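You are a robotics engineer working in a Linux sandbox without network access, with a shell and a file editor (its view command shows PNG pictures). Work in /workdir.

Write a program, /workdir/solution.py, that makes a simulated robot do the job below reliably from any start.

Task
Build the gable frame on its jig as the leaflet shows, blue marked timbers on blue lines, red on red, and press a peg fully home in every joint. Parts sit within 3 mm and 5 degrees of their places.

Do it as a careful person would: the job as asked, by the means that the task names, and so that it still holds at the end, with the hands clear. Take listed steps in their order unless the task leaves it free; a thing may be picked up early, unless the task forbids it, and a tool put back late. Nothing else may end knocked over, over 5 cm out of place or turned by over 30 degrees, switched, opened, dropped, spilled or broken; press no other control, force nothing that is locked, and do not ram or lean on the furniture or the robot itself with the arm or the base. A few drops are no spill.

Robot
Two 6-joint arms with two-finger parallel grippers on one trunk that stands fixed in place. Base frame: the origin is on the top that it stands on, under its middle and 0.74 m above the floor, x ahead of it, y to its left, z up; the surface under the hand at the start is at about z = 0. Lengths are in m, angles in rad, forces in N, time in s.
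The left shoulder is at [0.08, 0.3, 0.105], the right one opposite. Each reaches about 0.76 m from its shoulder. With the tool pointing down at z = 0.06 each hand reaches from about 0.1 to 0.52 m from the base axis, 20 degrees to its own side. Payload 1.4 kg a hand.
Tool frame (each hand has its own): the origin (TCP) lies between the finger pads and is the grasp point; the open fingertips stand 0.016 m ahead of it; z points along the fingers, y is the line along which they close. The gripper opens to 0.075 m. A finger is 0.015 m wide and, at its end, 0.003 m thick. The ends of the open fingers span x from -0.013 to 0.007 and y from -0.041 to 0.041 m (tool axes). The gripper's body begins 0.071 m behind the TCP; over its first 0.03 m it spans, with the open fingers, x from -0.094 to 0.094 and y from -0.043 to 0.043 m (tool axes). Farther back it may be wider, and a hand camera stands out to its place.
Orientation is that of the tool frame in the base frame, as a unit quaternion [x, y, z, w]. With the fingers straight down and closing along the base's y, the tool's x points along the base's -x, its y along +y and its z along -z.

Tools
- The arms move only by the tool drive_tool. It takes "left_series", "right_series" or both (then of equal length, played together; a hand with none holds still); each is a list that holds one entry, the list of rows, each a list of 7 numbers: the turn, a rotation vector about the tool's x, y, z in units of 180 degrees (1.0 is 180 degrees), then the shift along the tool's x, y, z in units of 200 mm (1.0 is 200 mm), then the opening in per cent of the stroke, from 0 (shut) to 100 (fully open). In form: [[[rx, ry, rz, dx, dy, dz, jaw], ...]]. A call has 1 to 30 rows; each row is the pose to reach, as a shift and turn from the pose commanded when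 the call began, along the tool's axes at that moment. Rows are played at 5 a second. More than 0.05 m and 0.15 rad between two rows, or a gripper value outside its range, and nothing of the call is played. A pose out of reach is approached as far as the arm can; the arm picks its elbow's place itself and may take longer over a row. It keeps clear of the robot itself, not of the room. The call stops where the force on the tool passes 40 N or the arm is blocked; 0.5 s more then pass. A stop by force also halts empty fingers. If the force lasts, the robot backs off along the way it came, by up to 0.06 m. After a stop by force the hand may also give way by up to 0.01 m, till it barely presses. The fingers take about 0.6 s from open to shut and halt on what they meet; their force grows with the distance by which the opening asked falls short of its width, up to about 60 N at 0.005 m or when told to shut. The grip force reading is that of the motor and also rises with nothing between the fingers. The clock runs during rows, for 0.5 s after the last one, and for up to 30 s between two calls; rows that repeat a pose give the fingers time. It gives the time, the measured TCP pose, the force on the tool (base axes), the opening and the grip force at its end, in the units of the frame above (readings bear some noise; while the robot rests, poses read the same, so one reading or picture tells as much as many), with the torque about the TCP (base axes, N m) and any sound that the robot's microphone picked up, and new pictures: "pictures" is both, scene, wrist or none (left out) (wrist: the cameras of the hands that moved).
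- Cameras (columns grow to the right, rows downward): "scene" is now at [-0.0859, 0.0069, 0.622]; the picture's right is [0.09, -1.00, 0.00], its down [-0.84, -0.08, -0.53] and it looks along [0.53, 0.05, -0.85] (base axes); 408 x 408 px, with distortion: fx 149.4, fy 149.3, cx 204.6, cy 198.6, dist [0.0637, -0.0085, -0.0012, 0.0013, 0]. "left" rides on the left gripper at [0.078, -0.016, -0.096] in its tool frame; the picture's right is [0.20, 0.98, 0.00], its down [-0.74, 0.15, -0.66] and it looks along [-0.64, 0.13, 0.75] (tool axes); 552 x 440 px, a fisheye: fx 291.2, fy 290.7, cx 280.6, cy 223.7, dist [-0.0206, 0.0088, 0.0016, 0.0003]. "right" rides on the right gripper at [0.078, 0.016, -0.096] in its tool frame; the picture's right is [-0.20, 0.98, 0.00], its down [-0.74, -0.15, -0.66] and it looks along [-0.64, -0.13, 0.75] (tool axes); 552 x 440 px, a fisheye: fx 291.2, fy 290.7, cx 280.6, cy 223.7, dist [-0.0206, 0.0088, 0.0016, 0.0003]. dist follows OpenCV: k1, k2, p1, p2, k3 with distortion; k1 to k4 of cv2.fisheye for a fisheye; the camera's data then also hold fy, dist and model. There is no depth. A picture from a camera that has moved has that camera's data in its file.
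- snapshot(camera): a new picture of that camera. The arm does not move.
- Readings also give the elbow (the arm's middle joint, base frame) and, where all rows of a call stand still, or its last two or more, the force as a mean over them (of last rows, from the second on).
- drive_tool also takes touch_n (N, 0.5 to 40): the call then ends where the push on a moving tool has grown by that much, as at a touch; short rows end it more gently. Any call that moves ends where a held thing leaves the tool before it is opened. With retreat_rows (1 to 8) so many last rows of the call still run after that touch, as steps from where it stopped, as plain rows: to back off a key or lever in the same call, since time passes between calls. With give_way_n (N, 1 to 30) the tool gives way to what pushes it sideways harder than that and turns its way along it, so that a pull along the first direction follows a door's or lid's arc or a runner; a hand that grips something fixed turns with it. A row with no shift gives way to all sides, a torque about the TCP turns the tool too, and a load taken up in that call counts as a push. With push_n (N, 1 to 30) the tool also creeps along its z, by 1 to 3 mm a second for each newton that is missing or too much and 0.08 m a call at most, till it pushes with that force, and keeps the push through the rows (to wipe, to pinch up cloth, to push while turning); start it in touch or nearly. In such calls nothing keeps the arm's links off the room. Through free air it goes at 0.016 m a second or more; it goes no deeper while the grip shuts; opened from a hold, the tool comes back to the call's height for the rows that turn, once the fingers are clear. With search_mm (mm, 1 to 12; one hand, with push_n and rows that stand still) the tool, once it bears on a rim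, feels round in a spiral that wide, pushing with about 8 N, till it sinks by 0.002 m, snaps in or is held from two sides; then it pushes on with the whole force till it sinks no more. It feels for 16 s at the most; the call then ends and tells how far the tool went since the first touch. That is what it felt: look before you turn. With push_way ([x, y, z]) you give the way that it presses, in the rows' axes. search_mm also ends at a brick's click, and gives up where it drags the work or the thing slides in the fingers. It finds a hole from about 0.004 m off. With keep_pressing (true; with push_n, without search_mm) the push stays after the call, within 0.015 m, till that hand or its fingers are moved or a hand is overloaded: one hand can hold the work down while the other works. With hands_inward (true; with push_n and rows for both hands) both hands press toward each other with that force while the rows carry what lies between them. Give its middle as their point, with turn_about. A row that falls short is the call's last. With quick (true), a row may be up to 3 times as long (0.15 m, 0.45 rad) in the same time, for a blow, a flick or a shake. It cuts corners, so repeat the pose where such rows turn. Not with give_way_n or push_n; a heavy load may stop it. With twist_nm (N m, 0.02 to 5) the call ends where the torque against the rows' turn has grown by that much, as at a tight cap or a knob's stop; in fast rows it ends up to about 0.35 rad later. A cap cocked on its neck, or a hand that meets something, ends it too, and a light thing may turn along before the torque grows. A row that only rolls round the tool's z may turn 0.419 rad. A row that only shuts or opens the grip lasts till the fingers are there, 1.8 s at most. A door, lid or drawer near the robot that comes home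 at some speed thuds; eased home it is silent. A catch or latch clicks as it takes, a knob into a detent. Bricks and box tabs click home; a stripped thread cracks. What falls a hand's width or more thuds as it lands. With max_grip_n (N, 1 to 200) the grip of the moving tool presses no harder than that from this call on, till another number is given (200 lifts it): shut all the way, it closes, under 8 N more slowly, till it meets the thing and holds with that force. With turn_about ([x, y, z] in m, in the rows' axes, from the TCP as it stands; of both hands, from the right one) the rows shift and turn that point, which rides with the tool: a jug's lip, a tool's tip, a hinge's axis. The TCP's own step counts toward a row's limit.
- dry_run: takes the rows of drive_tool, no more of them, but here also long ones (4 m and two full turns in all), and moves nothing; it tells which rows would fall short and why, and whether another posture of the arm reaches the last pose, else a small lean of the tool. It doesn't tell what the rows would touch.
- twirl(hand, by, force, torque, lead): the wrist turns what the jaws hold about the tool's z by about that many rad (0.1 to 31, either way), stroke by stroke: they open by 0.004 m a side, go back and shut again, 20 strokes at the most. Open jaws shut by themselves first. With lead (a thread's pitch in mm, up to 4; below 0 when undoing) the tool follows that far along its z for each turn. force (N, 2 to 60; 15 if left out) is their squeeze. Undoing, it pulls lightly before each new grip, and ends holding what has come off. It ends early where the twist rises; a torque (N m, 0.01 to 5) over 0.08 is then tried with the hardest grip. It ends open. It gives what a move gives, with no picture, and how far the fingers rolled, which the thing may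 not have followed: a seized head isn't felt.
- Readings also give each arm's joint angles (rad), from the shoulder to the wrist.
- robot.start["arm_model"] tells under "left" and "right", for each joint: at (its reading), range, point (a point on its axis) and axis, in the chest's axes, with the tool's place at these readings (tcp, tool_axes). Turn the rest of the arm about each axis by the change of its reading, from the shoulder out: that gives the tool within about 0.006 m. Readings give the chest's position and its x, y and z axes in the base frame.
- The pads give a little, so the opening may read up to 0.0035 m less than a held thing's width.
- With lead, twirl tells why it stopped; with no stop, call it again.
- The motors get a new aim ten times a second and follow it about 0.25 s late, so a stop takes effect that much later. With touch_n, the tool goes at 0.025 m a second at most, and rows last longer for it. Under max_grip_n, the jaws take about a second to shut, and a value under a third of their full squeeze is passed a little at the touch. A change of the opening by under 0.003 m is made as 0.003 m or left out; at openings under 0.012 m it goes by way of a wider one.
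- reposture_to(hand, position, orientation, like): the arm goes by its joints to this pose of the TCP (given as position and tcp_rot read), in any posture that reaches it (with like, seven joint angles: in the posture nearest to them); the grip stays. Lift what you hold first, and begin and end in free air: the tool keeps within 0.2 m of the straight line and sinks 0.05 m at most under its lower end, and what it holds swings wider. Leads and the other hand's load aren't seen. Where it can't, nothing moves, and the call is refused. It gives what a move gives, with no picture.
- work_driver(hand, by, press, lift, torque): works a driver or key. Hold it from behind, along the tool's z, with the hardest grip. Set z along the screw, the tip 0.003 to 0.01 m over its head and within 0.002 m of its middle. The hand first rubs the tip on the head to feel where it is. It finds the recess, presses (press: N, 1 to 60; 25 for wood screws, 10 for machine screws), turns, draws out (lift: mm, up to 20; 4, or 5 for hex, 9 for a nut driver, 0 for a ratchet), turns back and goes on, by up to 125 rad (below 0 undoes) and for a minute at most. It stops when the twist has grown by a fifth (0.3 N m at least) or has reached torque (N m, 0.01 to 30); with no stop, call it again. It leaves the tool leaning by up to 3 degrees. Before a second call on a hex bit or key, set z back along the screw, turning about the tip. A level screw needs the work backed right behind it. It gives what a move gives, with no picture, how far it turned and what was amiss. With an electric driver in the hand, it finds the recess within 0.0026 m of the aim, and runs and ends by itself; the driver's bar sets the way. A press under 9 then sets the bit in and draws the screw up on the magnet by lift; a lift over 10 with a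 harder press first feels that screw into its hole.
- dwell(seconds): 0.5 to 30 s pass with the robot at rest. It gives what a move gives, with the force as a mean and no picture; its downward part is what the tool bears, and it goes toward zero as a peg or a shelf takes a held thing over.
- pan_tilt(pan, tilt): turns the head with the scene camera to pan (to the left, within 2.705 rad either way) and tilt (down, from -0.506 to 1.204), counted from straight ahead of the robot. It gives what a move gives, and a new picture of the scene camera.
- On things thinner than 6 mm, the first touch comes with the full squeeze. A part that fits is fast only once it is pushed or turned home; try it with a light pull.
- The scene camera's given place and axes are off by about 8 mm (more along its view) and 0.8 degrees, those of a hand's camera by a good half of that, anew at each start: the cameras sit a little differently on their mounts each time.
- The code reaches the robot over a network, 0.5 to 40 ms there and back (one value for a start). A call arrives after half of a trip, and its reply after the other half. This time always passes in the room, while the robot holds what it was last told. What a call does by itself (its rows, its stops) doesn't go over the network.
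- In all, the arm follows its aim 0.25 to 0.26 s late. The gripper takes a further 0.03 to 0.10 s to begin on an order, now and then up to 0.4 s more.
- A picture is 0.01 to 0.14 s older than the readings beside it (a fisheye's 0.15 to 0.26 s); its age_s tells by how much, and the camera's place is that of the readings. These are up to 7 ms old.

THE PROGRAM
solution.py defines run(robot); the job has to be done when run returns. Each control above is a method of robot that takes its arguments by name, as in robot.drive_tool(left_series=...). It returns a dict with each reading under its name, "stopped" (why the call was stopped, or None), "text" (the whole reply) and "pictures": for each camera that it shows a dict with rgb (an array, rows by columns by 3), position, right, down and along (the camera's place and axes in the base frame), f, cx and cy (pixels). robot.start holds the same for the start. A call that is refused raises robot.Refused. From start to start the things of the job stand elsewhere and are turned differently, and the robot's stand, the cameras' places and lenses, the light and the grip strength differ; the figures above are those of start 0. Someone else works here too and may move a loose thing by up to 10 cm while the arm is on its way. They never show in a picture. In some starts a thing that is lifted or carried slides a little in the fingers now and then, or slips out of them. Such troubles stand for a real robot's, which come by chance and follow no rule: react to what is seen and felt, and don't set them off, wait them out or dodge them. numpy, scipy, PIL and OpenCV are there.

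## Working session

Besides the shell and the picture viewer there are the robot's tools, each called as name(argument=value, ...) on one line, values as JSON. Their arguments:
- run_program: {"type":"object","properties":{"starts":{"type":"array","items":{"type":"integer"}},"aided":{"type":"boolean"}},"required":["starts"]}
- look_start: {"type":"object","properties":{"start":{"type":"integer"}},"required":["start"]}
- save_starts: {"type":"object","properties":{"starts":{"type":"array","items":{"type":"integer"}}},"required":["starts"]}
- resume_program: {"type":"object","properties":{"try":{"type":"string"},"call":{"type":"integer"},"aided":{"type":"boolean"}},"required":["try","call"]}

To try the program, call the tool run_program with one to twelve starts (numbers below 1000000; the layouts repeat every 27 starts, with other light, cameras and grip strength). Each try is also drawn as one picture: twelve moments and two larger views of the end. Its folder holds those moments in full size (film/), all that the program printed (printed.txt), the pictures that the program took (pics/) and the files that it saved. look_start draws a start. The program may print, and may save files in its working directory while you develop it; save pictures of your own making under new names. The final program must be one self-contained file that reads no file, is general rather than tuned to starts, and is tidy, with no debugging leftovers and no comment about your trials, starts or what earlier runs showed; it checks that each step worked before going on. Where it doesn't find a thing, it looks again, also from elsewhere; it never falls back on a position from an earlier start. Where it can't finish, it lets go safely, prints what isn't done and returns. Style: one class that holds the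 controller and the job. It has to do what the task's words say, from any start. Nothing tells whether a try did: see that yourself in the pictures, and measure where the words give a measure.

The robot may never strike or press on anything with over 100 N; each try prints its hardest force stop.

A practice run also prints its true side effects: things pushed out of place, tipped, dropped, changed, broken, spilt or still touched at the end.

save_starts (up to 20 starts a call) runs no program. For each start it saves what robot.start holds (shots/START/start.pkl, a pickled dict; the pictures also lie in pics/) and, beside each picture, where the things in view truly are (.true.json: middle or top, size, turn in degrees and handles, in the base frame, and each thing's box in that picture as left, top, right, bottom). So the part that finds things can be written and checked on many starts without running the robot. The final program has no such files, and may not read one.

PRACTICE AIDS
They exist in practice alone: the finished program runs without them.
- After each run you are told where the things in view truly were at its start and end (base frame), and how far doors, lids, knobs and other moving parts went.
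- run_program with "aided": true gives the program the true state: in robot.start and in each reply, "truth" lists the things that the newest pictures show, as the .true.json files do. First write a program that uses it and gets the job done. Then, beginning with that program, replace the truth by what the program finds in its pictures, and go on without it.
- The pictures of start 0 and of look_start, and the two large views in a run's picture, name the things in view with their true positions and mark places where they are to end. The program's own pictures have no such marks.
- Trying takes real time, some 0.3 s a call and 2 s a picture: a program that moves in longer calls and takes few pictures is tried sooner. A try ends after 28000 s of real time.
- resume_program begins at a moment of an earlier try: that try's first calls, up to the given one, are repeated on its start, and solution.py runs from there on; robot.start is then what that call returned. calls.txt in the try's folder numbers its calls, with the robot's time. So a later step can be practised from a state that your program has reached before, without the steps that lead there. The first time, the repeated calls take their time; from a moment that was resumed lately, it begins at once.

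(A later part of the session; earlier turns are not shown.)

```bash
cd /workdir && cat src/a_geometry.py src/b_parts.py
```

```text
"""Builds the timber gable frame on its jig and presses a peg into every joint.

Both arms are first calibrated against the lines on the jig. Every timber and peg is then found
with the hand cameras, measured again in the hand, and steered to its place by sight.
Poses are 4x4 matrices in the base frame; twists are (rotation vector, shift) about a pivot.
"""
import contextlib
import itertools
from types import SimpleNamespace

import cv2
import numpy as np
from scipy.spatial.transform import Rotation

MM = 0.001
X, Y, Z = 0, 1, 2


# ---------------------------------------------------------------------------------- geometry

def spin(axis, angle):
    """Turn about one of the coordinate axes; takes arrays of angles too."""
    angle = np.asarray(angle, float)
    pose = np.zeros(angle.shape + (4, 4)) + np.eye(4)
    i, j = (axis + 1) % 3, (axis + 2) % 3
    pose[..., i, i] = pose[..., j, j] = np.cos(angle)
    pose[..., j, i], pose[..., i, j] = np.sin(angle), -np.sin(angle)
    return pose


def shift(x=0.0, y=0.0, z=0.0):
    """Pure shift; takes arrays too."""
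    step = np.stack(np.broadcast_arrays(x, y, z), -1)
    pose = np.zeros(step.shape[:-1] + (4, 4)) + np.eye(4)
    pose[..., :3, 3] = step
    return pose


def place(pose):
    return pose[..., :3, 3]


def heading(pose):
    return np.arctan2(pose[..., 1, 0], pose[..., 0, 0])


def level(pose, z):
    """The pose laid flat at height z."""
    return shift(pose[..., 0, 3], pose[..., 1, 3], z) @ spin(Z, heading(pose))


def apply(pose, points):
    return points @ np.swapaxes(pose[..., :3, :3], -1, -2) + pose[..., None, :3, 3]


def motion(twist, pivot):
    """The rigid motion that a twist about the pivot stands for."""
    twist = np.asarray(twist, float)
    pose = np.zeros(twist.shape[:-1] + (4, 4)) + np.eye(4)
    pose[..., :3, :3] = Rotation.from_rotvec(twist[..., :3]).as_matrix()
    pose[..., :3, 3] = pivot - pose[..., :3, :3] @ pivot + twist[..., 3:]
    return pose


def twist_between(start, end):
    """The twist about the start's origin that leads to the end."""
    turn = Rotation.from_matrix(end[..., :3, :3] @ np.swapaxes(start[..., :3, :3], -1, -2))
    return np.concatenate([turn.as_rotvec(), place(end) - place(start)], -1)


def norm(vectors):
    return np.linalg.norm(vectors, axis=-1)


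def unit(vectors):
    return vectors / (norm(vectors)[..., None] + 1e-12)


def spread(turns, shifts, frame=np.eye(4)):
    """Covariance of a twist from its standard deviations along the axes of a frame."""
    axes = np.kron(np.eye(2), frame[:3, :3])
    return axes @ np.diag(np.square(np.r_[turns, shifts])) @ axes.T


def around(corners, z, count=12):
    """Points at height z on the sides of a polygon, so many on each."""
    shares = np.linspace(0, 1, count, endpoint=False)[:, None, None]
    ring = (corners + (np.roll(corners, -1, 0) - corners) * shares).swapaxes(0, 1).reshape(-1, 2)
    return np.c_[ring, np.full(len(ring), z)]


def outside(corners, points):
    """About how far points lie outside a convex polygon, seen from above; negative within it."""
    along = unit(np.roll(corners, -1, 0) - corners)
    normals = np.c_[along[:, 1], -along[:, 0]]
    return (points[..., :2] @ normals.T - (corners * normals).sum(1)).max(-1)


def grid(*axes):
    """All combinations of the values, as one flat array for each axis."""
    return np.reshape(np.meshgrid(*axes, indexing="ij"), (len(axes), -1))


def eased(length):
    """Shares of a way that is so many full steps long, with a soft start and a softer end."""
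    count = int(np.ceil(length + min(1.5 * length, 2.2) + 1e-6))
    steps = np.minimum(1, np.minimum(0.5 * np.arange(1, count + 1), 0.15 * 2.0**np.arange(count)[::-1]))
    return np.cumsum(steps) / steps.sum()


inv = np.linalg.inv


# -------------------------------------------------------------------------------------- arms

SIDE = {"left": 1, "right": -1}
LOWER = np.array([-2.5, -1.53, 0.5, -1.5359, -1.5359, -2.059])  # the elbow is never let straight
UPPER = np.array([2.5, 2.05, 3.05, 1.5359, 1.5359, 2.059])
JOINT_AXES = (Z, Y, Y, Y, Z, Z)
SHOULDER, UPPER_ARM, FOREARM, ELBOW_RISE, WRIST = 0.02, 0.264, 0.245, 0.06, 0.074
FLANGE = shift(0.044, 0, 0.1663)
STROKE, FINGERTIP = 0.075, 0.016
STIFFNESS = np.array([80, 80, 80, 10, 10, 10])  # of the joints' servos (N m per rad)
DOWN = spin(Y, np.pi)
# Sections of a finger in the tool frame (mm): z, from x, to x, thickness.
FINGER = ((16, -8, 6, 3), (-8, -18, 7, 9), (-50, -47, 8, 31), (-66, -58, 8, 31))


def arm_base(hand):
    return np.array([0.06, 0.3 * SIDE[hand], 0.105])


def body_gap(points):
    """Least distance of each set of points from the head's pole and the arms' feet."""
    feet = [norm(points[..., :2] - arm_base(hand)[:2]) - 0.06 for hand in SIDE]
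    return np.minimum.reduce([norm(points[..., :2]) - 0.075, *feet]).min(-1)


def links(hand, q):
    """The frames of the six joints and of the tool."""
    q = np.moveaxis(q, -1, 0)
    steps = (shift(*arm_base(hand)) @ spin(Z, q[0]),
             shift(SHOULDER) @ spin(Y, q[1]),
             shift(z=UPPER_ARM) @ spin(Y, q[2] - np.pi / 2),
             shift(FOREARM, 0, ELBOW_RISE) @ spin(Y, q[3]),
             shift(WRIST) @ spin(Z, q[4]),
             spin(Y, np.pi / 2) @ spin(Z, q[5]),
             FLANGE)
    return list(itertools.accumulate(steps, np.matmul))


def forward(hand, q):
    return links(hand, q)[-1]


def inverse(hand, tool):
    """Joint angles for a tool pose; NaN where the arm is too short."""
    wrist = place(tool @ inv(FLANGE)) - arm_base(hand)
    yaw = np.arctan2(wrist[..., 1], wrist[..., 0])
    local = spin(Z, -yaw) @ tool
    bend = np.arcsin(np.clip(local[..., 1, 2], -1, 1))
    pitch = np.arctan2(-local[..., 2, 2], local[..., 0, 2])
    out = norm(wrist[..., :2]) - SHOULDER - WRIST * np.cos(pitch)
    up = wrist[..., 2] + WRIST * np.sin(pitch)
    span, fore = np.hypot(out, up), np.hypot(FOREARM, ELBOW_RISE)
    with np.errstate(invalid="ignore"):
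        lift = np.arctan2(out, up) - np.arccos((UPPER_ARM**2 + span**2 - fore**2) / (2 * UPPER_ARM * span))
        elbow = np.arccos((span**2 - UPPER_ARM**2 - fore**2) / (2 * UPPER_ARM * fore))
    elbow = elbow + np.arctan2(ELBOW_RISE, FOREARM)
    roll = heading(spin(Y, -np.pi / 2) @ spin(Z, -bend) @ spin(Y, -pitch) @ local)
    return np.stack([yaw, lift, elbow, pitch - lift - elbow + np.pi / 2, bend, roll], -1)


def slack(q):
    """How far the joints are from their limits; negative where the pose is out of reach."""
    return np.nan_to_num(np.minimum(q - LOWER, UPPER - q).min(-1), nan=-1.0)


def jacobian(hand, q, pivot):
    """Twist about the pivot for each joint, as columns."""
    frames = links(hand, q)
    axes = np.stack([frame[..., :3, axis] for frame, axis in zip(frames, JOINT_AXES)], -2)
    levers = pivot[..., None, :] - np.stack([place(frame) for frame in frames[:6]], -2)
    return np.swapaxes(np.concatenate([axes, np.cross(axes, levers)], -1), -1, -2)


def strain(hand, q, point, force):
    """How far the aims must lie beyond the joints for a point of the tool to press with this force."""
    return force @ jacobian(hand, q, apply(forward(hand, q), point[None])[0])[3:] / STIFFNESS


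def gravity_torque(hand, q):
    """Rough torque of the arm's own weight on each joint, which makes the links sag."""
    frames = links(hand, q)
    torque = 0.0
    for last, centre, mass in ((1, (0, 0, 0.13), 1.4), (2, (0.12, 0, 0.03), 1.0),
                               (3, (0.05, 0, 0), 0.7), (5, (0, 0, 0.07), 0.75)):
        lift = jacobian(hand, q, place(frames[last] @ shift(*centre)))[..., 5, :]
        torque = torque - 9.81 * mass * lift * (np.arange(6) <= last)
    return torque


def upright(hand, position, pitch=0.0, roll=0.0, lean=0.0):
    """A tool pose that points down, then is pitched away from its arm, leaned and rolled."""
    position = np.asarray(position, float)
    out = position - arm_base(hand)
    return (shift(*np.moveaxis(position, -1, 0)) @ spin(Z, np.arctan2(out[..., 1], out[..., 0]))
            @ spin(Y, -np.asarray(pitch)) @ spin(X, lean) @ DOWN @ spin(Z, roll))


def finger_points(openings):
    """Close-set points on the fingers at these openings, and a few on the body, in the tool frame."""
    z, x0, x1, thick = (np.interp([16, 12, 8, 3, -2, -8, -15, -23, -34], [s[0] for s in FINGER[::-1]], column) * MM
                        for column in np.transpose(FINGER[::-1]))
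    points = [np.stack(np.broadcast_arrays(np.linspace(x0, x1, 6), side * (opening / 2 + out * thick), z), -1)
              for opening in openings for side in (-1, 1) for out in (0, 1)]
    return np.vstack([np.reshape(points, (-1, 3)), gripper_solids(0)[0]])


def gripper_solids(opening):
    """The fingers and the gripper's body in the tool frame, each as two rings of points."""
    def ring(z, x0, x1, y0, y1):
        return around(np.array([(x0, y0), (x1, y0), (x1, y1), (x0, y1)]) * MM, z * MM, 3)

    solids = [np.vstack([ring(-66, -94, 14, -48, 48), ring(-110, -94, 14, -48, 48)])]
    for side in (-1, 1):
        rings = [ring(z, x0, x1, side * opening / MM / 2, side * (opening / MM / 2 + thick))
                 for z, x0, x1, thick in FINGER]
        solids += [np.vstack(pair) for pair in zip(rings, rings[1:])]
    return solids


# ------------------------------------------------------------------------------ jig and parts
# The jig's frame lies on its top face in the middle of the tie beam, with x toward the apex and
# y toward the blue side. A timber's frame lies in the middle of its top face, x along it.
# A peg's frame lies on its axis where the head meets the shank, with z toward the tip.

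HALF, HEIGHT = 11 * MM, 20 * MM
HOLE_RADIUS, NOTCH_PLAY, MARK_HALF = 4.05 * MM, 0.25 * MM, (11 * MM, 9 * MM)
HEAD, SHANK, HEAD_RADIUS, SHANK_RADIUS, TIP_RADIUS = np.array([16, 19, 6.5, 4, 2.8]) * MM
TIP = np.array([0, 0, SHANK])
BOARD = np.array([[-153, -204], [185, -204], [185, 204], [-153, 204]]) * MM
BOARD_TOP, PIN_RADIUS, PIN_HEIGHT = 12 * MM, 5 * MM, 8 * MM
PINS = np.array([(x, side * y) for side in (1, -1)
                 for x, y in ((0, 191), (-17, 135), (17, 75), (-121, 88), (-121, 122))]) * MM
RED, WHITE, BLUE, WOOD, OAK = range(5)

# In the leaflet's order: middle (mm) and heading (degrees) on the jig, length along the centre
# line (mm), slant of the two ends, colour, and place of the mark (mm).
TIMBERS = {
    "tie beam": ((0, 0), 90, 370, (0, 0), WHITE, None),
    "blue post": ((-62, 105), 0, 146, (0, 0), BLUE, -51.5),
    "red post": ((-62, -105), 0, 146, (0, 0), RED, -51.5),
    "blue brace": ((-32.5, 72.5), -45, 123, (1, -1), BLUE, 0),
    "red brace": ((-32.5, -72.5), 45, 123, (-1, 1), RED, 0),
    "blue rafter": ((62.3, 87.7), -45, 270, (0, 0), BLUE, -35),
    "red rafter": ((62.3, -87.7), 45, 270, (0, 0), RED, -35),
    "collar beam": ((72, 0), 90, 187.1, (-1, 1), WHITE, None),
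}
# Lower timber, upper timber, and the place of the peg on the jig (mm); the joints with the most play come last.
JOINTS = [(lower.format(colour), upper.format(colour), (x, side * y))
          for lower, upper, x, y in (("tie beam", "{} rafter", 0, 150), ("{} rafter", "collar beam", 72, 78),
                                     ("tie beam", "{} brace", 0, 40), ("{} post", "{} brace", -65, 105),
                                     ("tie beam", "{} post", 0, 105))
          for colour, side in (("red", -1), ("blue", 1))] + [("blue rafter", "red rafter", (150, 0))]


def trace(corners, z, channel, skip=()):
    """Edge points round a polygon, as rows of place, direction and picture channel.

    The brighter side of an edge lies to the left of its direction."""
    rows = []
    for i, (a, b) in enumerate(zip(corners, np.roll(corners, -1, 0))):
        length = norm(b - a)
        count = int(length / (5 * MM if length > 35 * MM else 3 * MM))
        if i not in skip:
            rows += [[*(a + unit(b - a) * at), z, *unit(b - a), 0, channel]
                     for at in np.linspace(3 * MM, length - 3 * MM, count * (count > 2))]
    return np.array(rows).reshape(-1, 7)


def rim(centre, count=16):
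    """Edge points round a peg hole."""
    angle = np.arange(count) * 2 * np.pi / count
    out = np.stack([np.cos(angle), np.sin(angle), 0 * angle], -1)
    return np.c_[centre + HOLE_RADIUS * out, np.cross(out, [0, 0, 1]), np.full(count, WOOD)]


def moved(pose, edges):
    return np.c_[apply(pose, edges[:, :3]), edges[:, 3:6] @ pose[:3, :3].T, edges[:, 6]]


def strip(start, end):
    """Corners of a stretch of timber between two cuts, each given as place and slant."""
    return np.array([(at + slant * y, y) for (at, slant), y in
                     ((start, -HALF), (end, -HALF), (end, HALF), (start, HALF))])


def flat_thing(name, outline, height, faces, holes, colour=WHITE, mark=None):
    """A timber or the peg block: its top faces, holes and mark give the edges that a camera sees."""
    holes = np.array(holes)
    edges = [trace(face, 0, WOOD) for face in faces] + [rim(hole) for hole in holes]
    keys = [(WHITE, hole) for hole in holes]
    if mark is not None:
        corners = np.array([(-1, -1), (-1, 1), (1, 1), (1, -1)]) * MARK_HALF + (mark, 0)
        edges = [part[np.abs(part[:, 0] - mark) > MARK_HALF[0] + 2 * MM] for part in edges]
        edges.append(trace(corners, 0.25 * MM, WOOD, skip=(1, 3)))
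        keys.append((colour, np.array([mark, 0, 0])))
    return SimpleNamespace(name=name, outline=outline, height=height, faces=faces, holes=holes, keys=keys,
                           edges=np.vstack(edges), pose=None, last_seen=None, seated=False)


def block_model():
    outline = np.array([(-1, -1), (1, -1), (1, 1), (-1, 1)]) * (107.5 * MM, 35 * MM)
    holes = [(x * MM, y * MM, 0) for x in range(-90, 91, 36) for y in (-18, 18)]
    return flat_thing("peg block", outline, 26 * MM, [outline], holes)


def timber_model(name):
    """A timber with its notches, its seat on the jig, and the timber that it meets at each hole."""
    middle, angle, length, slants, colour, mark = TIMBERS[name]
    seat = shift(*np.multiply(middle, MM), HEIGHT) @ spin(Z, np.radians(angle))
    ends = [(-length * MM / 2, slants[0]), (length * MM / 2, slants[1])]
    holes, cuts, mates = [], list(ends), []
    for lower, upper, at in JOINTS:
        if name in (lower, upper):
            along = (inv(seat) @ [*np.multiply(at, MM), 0, 1])[0]
            holes.append((along, 0, -HEIGHT / 2 if name == lower else 0))
            mates.append(upper if name == lower else lower)
            if name == lower:
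                cross = np.radians(TIMBERS[upper][1] - angle)
                reach = (HALF + NOTCH_PLAY) / abs(np.sin(cross))
                cuts += [(min(along + way * reach, ends[1][0]), 1 / np.tan(cross)) for way in (-1, 1)]
    cuts.sort()
    faces = [strip(a, b) for a, b in zip(cuts[::2], cuts[1::2]) if b[0] - a[0] > MM]
    timber = flat_thing(name, strip(*ends), HEIGHT, faces, holes, colour, mark if mark is None else mark * MM)
    timber.seat, timber.mates, timber.colour, timber.length = seat, mates, colour, length * MM
    return timber


def jig_lines(timbers):
    """Points on the outlines that are drawn on the jig, away from their crossings."""
    parts = [moved(t.seat @ shift(z=-HEIGHT), trace(t.outline, 0, t.colour)) for t in timbers]
    gaps = [[np.abs(outside(other.outline, apply(inv(other.seat), part[:, :3]))) > 4 * MM
             for other in timbers if other is not timber] for part, timber in zip(parts, timbers)]
    return np.vstack([part[np.all(gap, 0)] for part, gap in zip(parts, gaps)])


def peg_outline(shoulder):
    """Edge points of a peg's silhouette as rows of place and direction: across, in depth, and along the peg.

    The head's shoulder has its points at the given angles."""
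    rows = [(side * radius, 0, z * MM, 0, 0, side) for side in (1, -1)
            for radius, stations in ((HEAD_RADIUS, range(-13, 0, 3)), (SHANK_RADIUS, range(6, 16, 3))) for z in stations]
    for z, radius, way, angles in ((-HEAD, HEAD_RADIUS - MM, -1, (-0.8, -0.4, 0, 0.4, 0.8)),
                                   (0, HEAD_RADIUS - 0.2 * MM, 1, shoulder), (SHANK, TIP_RADIUS, 1, (-0.6, 0, 0.6))):
        rows += [(radius * np.sin(a), way * radius * np.cos(a), z, -way * np.cos(a), np.sin(a), 0) for a in angles]
    return np.array(rows)


PEG_OUTLINE, PEG_STATIONS = peg_outline((-1, 1)), np.linspace(-HEAD, SHANK - 2 * MM, 12)
HEAD_OUTLINE = np.array([row for row in peg_outline((-1, -0.6, -0.2, 0.2, 0.6, 1)) if row[2] <= 0])
SHANK_OUTLINE = PEG_OUTLINE[PEG_OUTLINE[:, 2] > 0]


def new_peg(pose, score):
    return SimpleNamespace(name="peg", pose=pose, score=score, seated=False, joint=None, presses=0)


def standing(peg):
    return peg.pose[2, 2] < -0.95


def spine(pose):
    """Points along a peg's axis, from the head to the tip."""
    return apply(pose, np.outer(PEG_STATIONS, [0, 0, 1]))


def overlap(pose, other):
    """Whether two pegs at these poses would take up the same room, seen from above."""
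    return norm(spine(pose)[:, None, :2] - spine(other)[:, :2]).min() < 6 * MM


def resting(relief, x, y, yaw, tilt):
    """Poses of a peg that lies on the relief with its tip toward the heading yaw, and down by tilt."""
    poses = shift(x, y) @ spin(Z, yaw) @ spin(Y, np.pi / 2 + np.asarray(tilt))
    axis = spine(poses)
    radii = np.where(PEG_STATIONS < 2 * MM, HEAD_RADIUS, SHANK_RADIUS) * np.cos(tilt)[..., None]
    return shift(z=(height(relief, axis) + radii - axis[..., 2]).max(-1)) @ poses


def cell(points):
    """Column and row in a relief, which is a map of heights over the table at a millimetre a cell."""
    return np.clip(np.round(points[..., :2] / MM + (150, 800)).astype(np.int32), 0, (999, 1599))


def height(relief, points):
    column, row = np.moveaxis(cell(points), -1, 0)
    return relief[row, column] * MM


def solids(thing, pose):
    """The thing as prisms, each given by the ring of points round either of its ends."""
    if thing.name != "peg":
        return [apply(pose, np.vstack([around(thing.outline, z) for z in (0, -thing.height)]))]
    ring = rim(0, 8)[:, :3] / HOLE_RADIUS
    return [apply(pose, np.vstack([radius * ring, radius * ring + (0, 0, end)]))
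            for radius, end in ((HEAD_RADIUS, -HEAD), (SHANK_RADIUS, SHANK))]
```

```bash
cd /workdir && cat src/c_vision.py
```

```text
# ------------------------------------------------------------------------------------ vision

def camera_pose(picture):
    pose = shift(*picture["position"])
    pose[:3, :3] = Rotation.from_matrix(np.transpose([picture[k] for k in ("right", "down", "along")])).as_matrix()
    return pose


def project(view, points):
    """Pixels of points of the base frame."""
    lens, k = view.picture, view.picture["dist"]
    x, y, z = np.moveaxis((points - place(view.pose)) @ view.pose[:3, :3], -1, 0)
    if lens["model"] == "fisheye":
        radius = np.hypot(x, y) + 1e-12
        angle = np.minimum(np.arctan2(radius, z), 1.7)
        scale = angle * np.polyval([*k[::-1], 1], angle**2) / radius
    else:
        z = np.maximum(z, MM)
        scale = np.polyval([k[1], k[0], 1], np.minimum((x * x + y * y) / (z * z), 4)) / z
    return np.stack([lens["cx"] + lens["f"] * x * scale, lens["cy"] + lens["fy"] * y * scale], -1)


def unproject(view, pixels, z):
    """Where the rays of a hand camera's pixels meet the level z."""
    lens = view.picture
    flat = (np.asarray(pixels, float) - (lens["cx"], lens["cy"])) / (lens["f"], lens["fy"])
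    angle = bent = norm(flat)[..., None]
    for _ in range(4):
        angle = bent / np.polyval([*lens["dist"][::-1], 1], angle**2)
    rays = np.concatenate([np.sin(angle) * unit(flat), np.cos(angle)], -1) @ view.pose[:3, :3].T
    return place(view.pose) + rays * (z - view.pose[2, 3]) / np.minimum(rays[..., 2:], -1e-3)


def sample(image, pixels):
    """Values of an image at any array of pixels; zero outside of it."""
    count = pixels.size // 2
    flat = np.resize(pixels.astype(np.float32), (count // 1024 + 1, 1024, 2))
    values = cv2.remap(image, flat, None, cv2.INTER_LINEAR).reshape(-1, *image.shape[2:])
    return values[:count].reshape(pixels.shape[:-1] + image.shape[2:])


def blur(image, sigma):
    return cv2.GaussianBlur(image, (0, 0), sigma)


def channels(rgb):
    """One value for each kind of edge: red, white and blue lines, and pale wood."""
    red, green, blue = np.moveaxis(rgb, -1, 0)
    return np.stack([red, green, blue, (red + green) / 2])


def tints(rgb):
    """Red over green and green over blue, as logarithms."""
    return -np.diff(np.log(rgb + 4), axis=-1)


def oak_map(rgb, board_tint):
    """How much each pixel looks like a peg, from 0 to 1: redder than table and timbers, yellower than the jig."""
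    redder, yellower = np.moveaxis(tints(blur(rgb.astype(np.float32), 0.8)) - np.float32(board_tint), -1, 0)
    return np.clip(np.minimum((redder - 0.38 * yellower + 0.115) / 0.13, (yellower - 0.3 * redder) / 0.1), 0, 1)


def colours(view, pixels):
    return sample(view.picture["rgb"].astype(np.float32), pixels)


def visible(view, points):
    return sample(view.free, project(view, points)) > 0


def steepness(eye, points):
    """Sine of the angle at which the eye looks down on the points; zero where an arm's foot hides them."""
    rays = points - eye
    sines = -unit(rays)[..., 2]
    for foot in (arm_base(hand)[:2] for hand in SIDE):
        share = np.clip(((foot - eye[..., :2]) * unit(rays[..., :2])).sum(-1) / norm(rays[..., :2]), 0, 1)
        sines = sines * (norm(eye[..., :2] + share[..., None] * rays[..., :2] - foot) > 0.05)
    return sines


def line_maps(rgb):
    """How much each pixel looks like a thin red, white or blue line."""
    logs = blur(np.log(rgb.astype(np.float32) + 8), 0.8)
    red, green, blue = np.moveaxis(cv2.morphologyEx(logs, cv2.MORPH_TOPHAT, np.ones((9, 9), np.uint8)), -1, 0)
    return np.clip(np.dstack([2 * (red - 0.7 * blue - 0.08), (np.minimum(red, green) - 0.15) * (blue > 0.6 * red),
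                              1.5 * (blue - red - 0.08)]), 0, 1)


def hide(view, free, prisms, margin=3):
    """A copy of the mask of free pixels, without what these prisms cover."""
    free = free.copy()
    for prism in prisms:
        top, bottom = np.split(np.round(project(view, prism)).astype(np.int32), 2)
        sides = np.stack([top, np.roll(top, -1, 0), np.roll(bottom, -1, 0), bottom], 1)
        for polygon in (top, bottom, *sides):
            cv2.fillPoly(free, [polygon], 0)
        cv2.polylines(free, [top, bottom, *sides], True, 0, 2 * margin)
    return free


def find_edges(view, edges, radius):
    """Looks across each edge point for its edge: gives pixels, normals and contrasts."""
    pixels = project(view, edges[:, :3])
    along = unit(project(view, edges[:, :3] + MM * edges[:, 3:6]) - pixels)
    normal = np.c_[along[:, 1], -along[:, 0]]
    offsets = np.arange(-radius - 4, radius + 4.1, 0.5)
    grid = (pixels[:, None, None] + normal[:, None, None] * offsets[:, None, None]
            + along[:, None, None] * np.array([[-1.5], [0], [1.5]]))
    taps = np.arange(-8, 9) / 2
    ridge = (1 - (taps / 1.6)**2) * np.exp(-(taps / 1.6)**2 / 2)
    response = np.zeros((len(edges), len(offsets) - 16), np.float32)
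    for channel in np.unique(edges[:, 6]).astype(int):
        rows = edges[:, 6] == channel
        kernel = ridge - ridge.mean() if channel < WOOD else taps * np.exp(-taps**2 / 1.5)
        values = channels(colours(view, grid[rows]).mean(2))
        if channel == OAK:  # in the gripper's shadow, a peg is merely dark
            profiles = [sample(view.oak, grid[rows]).mean(2) / 2, -np.log(values[WOOD] + 8) / 3, *values[:WOOD]]
        else:
            profiles = [values[channel] / (values[channel].max(1, keepdims=True) + 10)]
            if channel == WOOD:  # before white paper, wood is the darker one
                profiles.append(-np.maximum(values[BLUE] - 100, 0) / 400)
        steps = np.array([cv2.filter2D(profile, -1, kernel[None] / kernel[kernel > 0].sum()) for profile in profiles])
        if channel == OAK:  # tint and darkness tell a peg's edge from others; the plain colours place it best
            likely = np.clip(cv2.dilate(steps[:2].max(0), np.ones((1, 5))) / 0.08 - 0.3, 0, 1)
            steps = [likely * np.linalg.norm(steps[2:], axis=0) / (values[WOOD].max(1, keepdims=True) + 40)]
        response[rows] = np.max(steps, 0)[:, 8:-8]
    offsets = offsets[9:-9]
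    before, middle, after = response[:, :-2], response[:, 1:-1], response[:, 2:]
    peaks = middle * (middle >= before) * (middle >= after)
    best = np.arange(len(edges)), (peaks * np.exp(-(offsets / radius)**2)).argmax(1)
    fine = (before[best] - after[best]) / np.minimum(before[best] - 2 * middle[best] + after[best], -1e-6) / 4
    return pixels + normal * (offsets[best[1]] + np.clip(fine, -0.5, 0.5))[:, None], normal, peaks[best]


def fit_edges(view, edges, free, pivot, cov, radii=(8, 4, 2.5, 2.5)):
    """Moves a set of edge points onto their edges in the picture, within a prior covariance.

    Gives the motion, its covariance, and the number and the share of the visible points that fit."""
    twist, prior = np.zeros(6), inv(cov)
    fit = SimpleNamespace(motion=np.eye(4), cov=cov, count=0, share=0.0)
    for radius in radii:
        pixels = project(view, apply(fit.motion, edges[:, :3]))
        seen = edges[sample(free, pixels) > 0]
        if len(seen) < 6:
            return SimpleNamespace(motion=np.eye(4), cov=cov, count=0, share=0.0)
        found, normal, contrast = find_edges(view, moved(fit.motion, seen), radius)
        for _ in range(4):
            points = apply(fit.motion, seen[:, :3])
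            nudged = project(view, points + np.vstack([np.zeros(3), 1e-5 * np.eye(3)])[:, None])
            miss, *rest = ((found - nudged) * normal).sum(-1)
            slope = (miss - rest).T / 1e-5
            rows = np.c_[np.cross(points - pivot - twist[3:], slope), slope]
            weight = np.clip(contrast / 0.08 - 0.5, 0, 1) / (1 + (miss / (radius / 5))**2)
            fit.cov = inv(rows.T @ (rows * weight[:, None]) + prior)
            twist = twist + fit.cov @ (rows.T @ (weight * miss) - prior @ twist)
            fit.motion = motion(twist, pivot)
        fit.count = int(((contrast > 0.06) & (np.abs(miss) < 1.0)).sum())
        fit.share = fit.count / len(seen)
    return fit


def search_lines(view, lines, cov, rng):
    """Coarse search for the motion about the camera that puts the jig's lines onto the picture's."""
    maps, pivot, lines = line_maps(view.picture["rgb"]) * view.free[..., None], place(view.pose), lines[::2]
    root = np.linalg.cholesky(cov)
    twists, scale = 1.2 * rng.normal(size=(5000, 6)) @ root.T, 0.4
    for sigma in (5, 4, 4, 3, 3, 2, 2, 1.5):
        values = sample(blur(maps, sigma), project(view, apply(motion(twists, pivot), lines[:, :3])))
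        score = np.sqrt(values[:, np.arange(len(lines)), lines[:, 6].astype(int)]).sum(1)
        best = twists[np.argsort(-score)[:40]]
        twists = np.vstack([best, np.repeat(best, 25, 0) + scale * rng.normal(size=(1000, 6)) @ root.T])
        scale *= 0.7
    return motion(twists[0], pivot)


def top_view(view, image, bounds, z, step):
    """The image as seen from above on the level z; rows run along x and columns along y."""
    (x0, x1), (y0, y1) = bounds
    xs, ys = np.meshgrid(np.arange(x0, x1, step), np.arange(y0, y1, step), indexing="ij")
    points = np.dstack([xs, ys, np.full_like(xs, z)])
    return sample(image, project(view, points)), points


def spot_jig(picture):
    """Rough place and heading of the jig: in the scene picture it is darker than all four sides round it."""
    step = 4 * MM
    view = SimpleNamespace(picture=picture, pose=camera_pose(picture))
    shade, points = top_view(view, np.log(picture["rgb"][..., 1].astype(np.float32) + 8),
                             ((0.0, 0.9), (-0.5, 0.6)), BOARD_TOP, step)
    shade = np.clip(shade, *np.percentile(shade[20:150, 50:-50], (15, 55)))
    offsets = np.moveaxis(np.mgrid[-80:81, -80:81], 0, -1) * step
    found = []
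    for angle in np.radians(np.arange(-20, 21, 2)):
        local = offsets @ spin(Z, angle)[:2, :2]
        beyond = np.dstack([BOARD.min(0) - local, local - BOARD.max(0)])
        depth, side = beyond.max(-1), beyond.argmax(-1)
        score = 0.0
        for nearest in (side == i for i in range(4)):
            inner, outer = nearest & (depth < 0) & (depth > -24 * MM), nearest & (depth > 0) & (depth < 16 * MM)
            score = score + np.sqrt(np.maximum(cv2.filter2D(shade, -1, outer / outer.sum() - inner / inner.sum()), 0))
        cell = np.unravel_index(score.argmax(), score.shape)
        found.append((score[cell], *points[cell][:2], angle))
    return np.array(max(found)[1:])


def summits(score, least, most, apart=9):
    """Cells of the highest local maxima of a map."""
    cells = np.argwhere((score > least) & (score >= cv2.dilate(score, np.ones((apart, apart), np.uint8))))
    return tuple(cells[np.argsort(-score[tuple(cells.T)])[:most]].T)


def below(view, image, z):
    """The image from above on the level z, at a millimetre a cell, the cells' places, and which of them it shows."""
    reach = 1.7 * (view.pose[2, 3] - z) * np.array([-1, 1])
    values, points = top_view(view, image.astype(np.float32), place(view.pose)[:2, None] + reach, z, MM)
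    return values, points, visible(view, points)


def find_keys(view):
    """Pixels of what looks like a hole in wood (under WHITE), a red mark or a blue mark."""
    rgb, points, shown = below(view, view.picture["rgb"], HEIGHT)
    shade = blur(np.log(channels(rgb)[WOOD] + 8), 1)
    ring = np.sort([np.roll(shade, np.round(1.5 * spot / MM).astype(int), (0, 1)) for spot in rim(0, 12)[:, :2]], 0)
    red, green, blue = np.moveaxis(blur(rgb, 5) + 8, -1, 0)
    scores = {WHITE: blur(ring[1] - blur(shade, 1.5), 1) * (green > 1.1 * blue),
              RED: (red - green) / (red + green) - 0.2, BLUE: (blue - red) / (blue + red) + 0.05}
    shown = cv2.erode(np.uint8(shown), np.ones((9, 9), np.uint8))
    return {kind: project(view, points[summits(score * shown, 0.15, 25)]) for kind, score in scores.items()}


def key_places(views, kind, z):
    """The holes or marks of all views on the level z, each of them once."""
    points = np.vstack([unproject(view, view.keys[kind], z) for view in views])
    near = norm(points[:, None] - points) < 2.5 * MM
    return (near @ points / near.sum(1)[:, None])[~np.triu(near, 1).any(0)]


def exposed(view, thing, pose):
    """The thing's edge points at this pose, except those hidden in notches and those beside a sliver of a side face."""
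    points, eye = thing.edges[:, :3], place(inv(pose) @ view.pose)
    passing = points + (eye - points) * (points[:, 2] / (points[:, 2] - eye[2]))[:, None]
    hidden = (np.min([outside(face, passing) for face in thing.faces], 0) < MM) & (points[:, 2] < 0)
    facing = (np.cross(thing.edges[:, 3:6], [0, 0, 1]) * unit(eye - points)).sum(1)
    side = facing * thing.height / norm(eye - points) * view.picture["f"]
    sliver = (side > 0.7) & (side < 5) & (outside(thing.outline, points) > -0.1 * MM)
    return moved(pose, thing.edges[~hidden & ~sliver])


def fit_thing(view, thing, pose, cov, pivot=None, **options):
    """Fits a flat thing to the picture; the evidence weighs the edge points that fit against those that do not."""
    fit = fit_edges(view, exposed(view, thing, pose), view.free, place(pose) if pivot is None else pivot, cov, **options)
    fit.pose = fit.motion @ pose
    fit.evidence = fit.count * (3 - 2 / max(fit.share, 0.01))
    return fit


def guess_poses(views, thing, ground):
    """Poses of a flat thing that put two of its holes or marks onto two in the pictures."""
    keys = [(key, key_places(views, kind, ground + thing.height + key[2])) for kind, key in thing.keys[::-1][:6]]
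    poses = []
    for (a, starts), (b, ends) in itertools.combinations(keys, 2):
        spans = (ends - starts[:, None])[..., :2]
        i, j = np.nonzero(np.abs(norm(spans) - norm((b - a)[:2])) < 2.5 * MM + 0.02 * norm(b - a))
        turn = np.arctan2(*spans[i, j].T[::-1]) - np.arctan2(*(b - a)[1::-1])
        poses.append(shift(*((starts[i] + ends[j]) / 2).T) @ spin(Z, turn) @ shift(*-(a + b) / 2))
    return np.concatenate(poses)


def outline_score(view, thing, poses):
    """A quick count of the edge points that have the brighter side within, for each of many poses."""
    inward = 2 * MM * np.cross([0, 0, 1], thing.edges[::3, 3:6])
    pixels = project(view, np.stack([apply(poses, thing.edges[::3, :3] + way * inward) for way in (1, -1)]))
    inner, outer = channels(colours(view, pixels))[WOOD] + 8
    return ((np.clip(np.log(inner / outer) / 0.15, -1, 1) - 0.5) * sample(view.free, pixels).all(0)).sum(1)


def well_marked(view, thing, pose):
    """Whether the thing's mark, if it is in view, has its colour."""
    kind, key = thing.keys[-1]
    point = apply(pose, key[None])
    if kind == WHITE or not visible(view, point)[0]:
        return True
    red, green, blue = colours(view, project(view, point))[0]
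    return blue > 1.2 * red if kind == BLUE else red > 1.7 * green


def silhouette(view, poses, outline=PEG_OUTLINE):
    """The edge points of a peg's outline as the camera sees it, for one pose or many."""
    along, ray = poses[..., :3, 2], unit(place(poses) - place(view.pose))
    across = unit(np.cross(ray, along))
    depth = np.cross(across, along) * np.where((along * ray).sum(-1, keepdims=True) > 0, 1, -1)
    axes = np.stack([across, depth, along], -2)
    points = outline[:, :3] @ axes + place(poses)[..., None, :]
    return np.concatenate([points, outline[:, 3:] @ axes, np.full_like(points[..., :1], OAK)], -1)


def fit_peg(view, pose, cov, outline=PEG_OUTLINE):
    """Fits a peg's outline to the picture, from starts all over the range that the covariance allows."""
    sizes, axes = np.linalg.eigh(cov[3:, 3:])
    reaches = np.round(2.2 * np.sqrt(sizes) / (2 * MM))
    fits = []
    for start in 2 * MM * grid(*(np.arange(-reach, reach + 1) for reach in reaches)).T @ axes.T:
        fit = fit_edges(view, silhouette(view, shift(*start) @ pose, outline), view.free, place(pose), cov, (4, 2.5, 2.5))
        fit.pose = fit.motion @ shift(*start) @ pose
        step = place(fit.pose) - place(pose)
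        fit.evidence = fit.count * (3 - 2 / max(fit.share, 0.01)) - 0.3 * step @ inv(cov[3:, 3:]) @ step
        fits.append(fit)
    return max(fits, key=lambda fit: fit.evidence)


def peg_score(view, poses, outline=PEG_OUTLINE):
    """How clearly the picture shows oak within a peg's outline and none round it, from -1 to 1."""
    edges = silhouette(view, poses, outline)
    inward = 1.3 * MM * unit(np.cross(place(view.pose) - edges[..., :3], edges[..., 3:6]))
    pixels = project(view, np.stack([edges[..., :3] + inward, edges[..., :3] - inward]))
    inner, outer = sample(view.oak, pixels)
    shown = sample(view.free, pixels).all(0)
    return (np.tanh((inner - outer) / 0.4) * shown).sum(-1) / np.maximum(shown.sum(-1), 0.5 * shown.shape[-1])


def peg_spots(view):
    """Places of patches of oak that are seen steeply enough."""
    oak, points, shown = below(view, view.oak, 10 * MM)
    return points[summits(blur(oak * shown, 5) * (steepness(place(view.pose), points) > 0.55), 0.25, 20, 19)]


def search_peg(views, spot, relief, rng):
    """The score and the pose of the lying peg near a spot that best fits the views."""
    scale = np.array([6 * MM, 6 * MM, 0.5, 0.3])
    tries = np.r_[spot[:2], 0, 0] + scale * rng.normal(size=(1600, 4))
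    tries[:, 2] = rng.uniform(-np.pi, np.pi, len(tries))
    uneven = np.ptp(height(relief, spot + 6 * rim(0)[:, :3])) > 0
    for _ in range(7):
        tries[:, 3] = np.clip(tries[:, 3], -0.8, 0.8) * (np.abs(tries[:, 3]) > 0.2) * uneven
        poses = resting(relief, *tries.T)
        score = np.sort([peg_score(view, poses) for view in views], 0)[-3:].mean(0) - 0.05 * (tries[:, 3] != 0)
        order, scale = np.argsort(-score)[:25], 0.6 * scale
        tries = np.vstack([tries[order], np.repeat(tries[order], 12, 0) + scale * rng.normal(size=(300, 4))])
    return score[order[0]], poses[order[0]]
```

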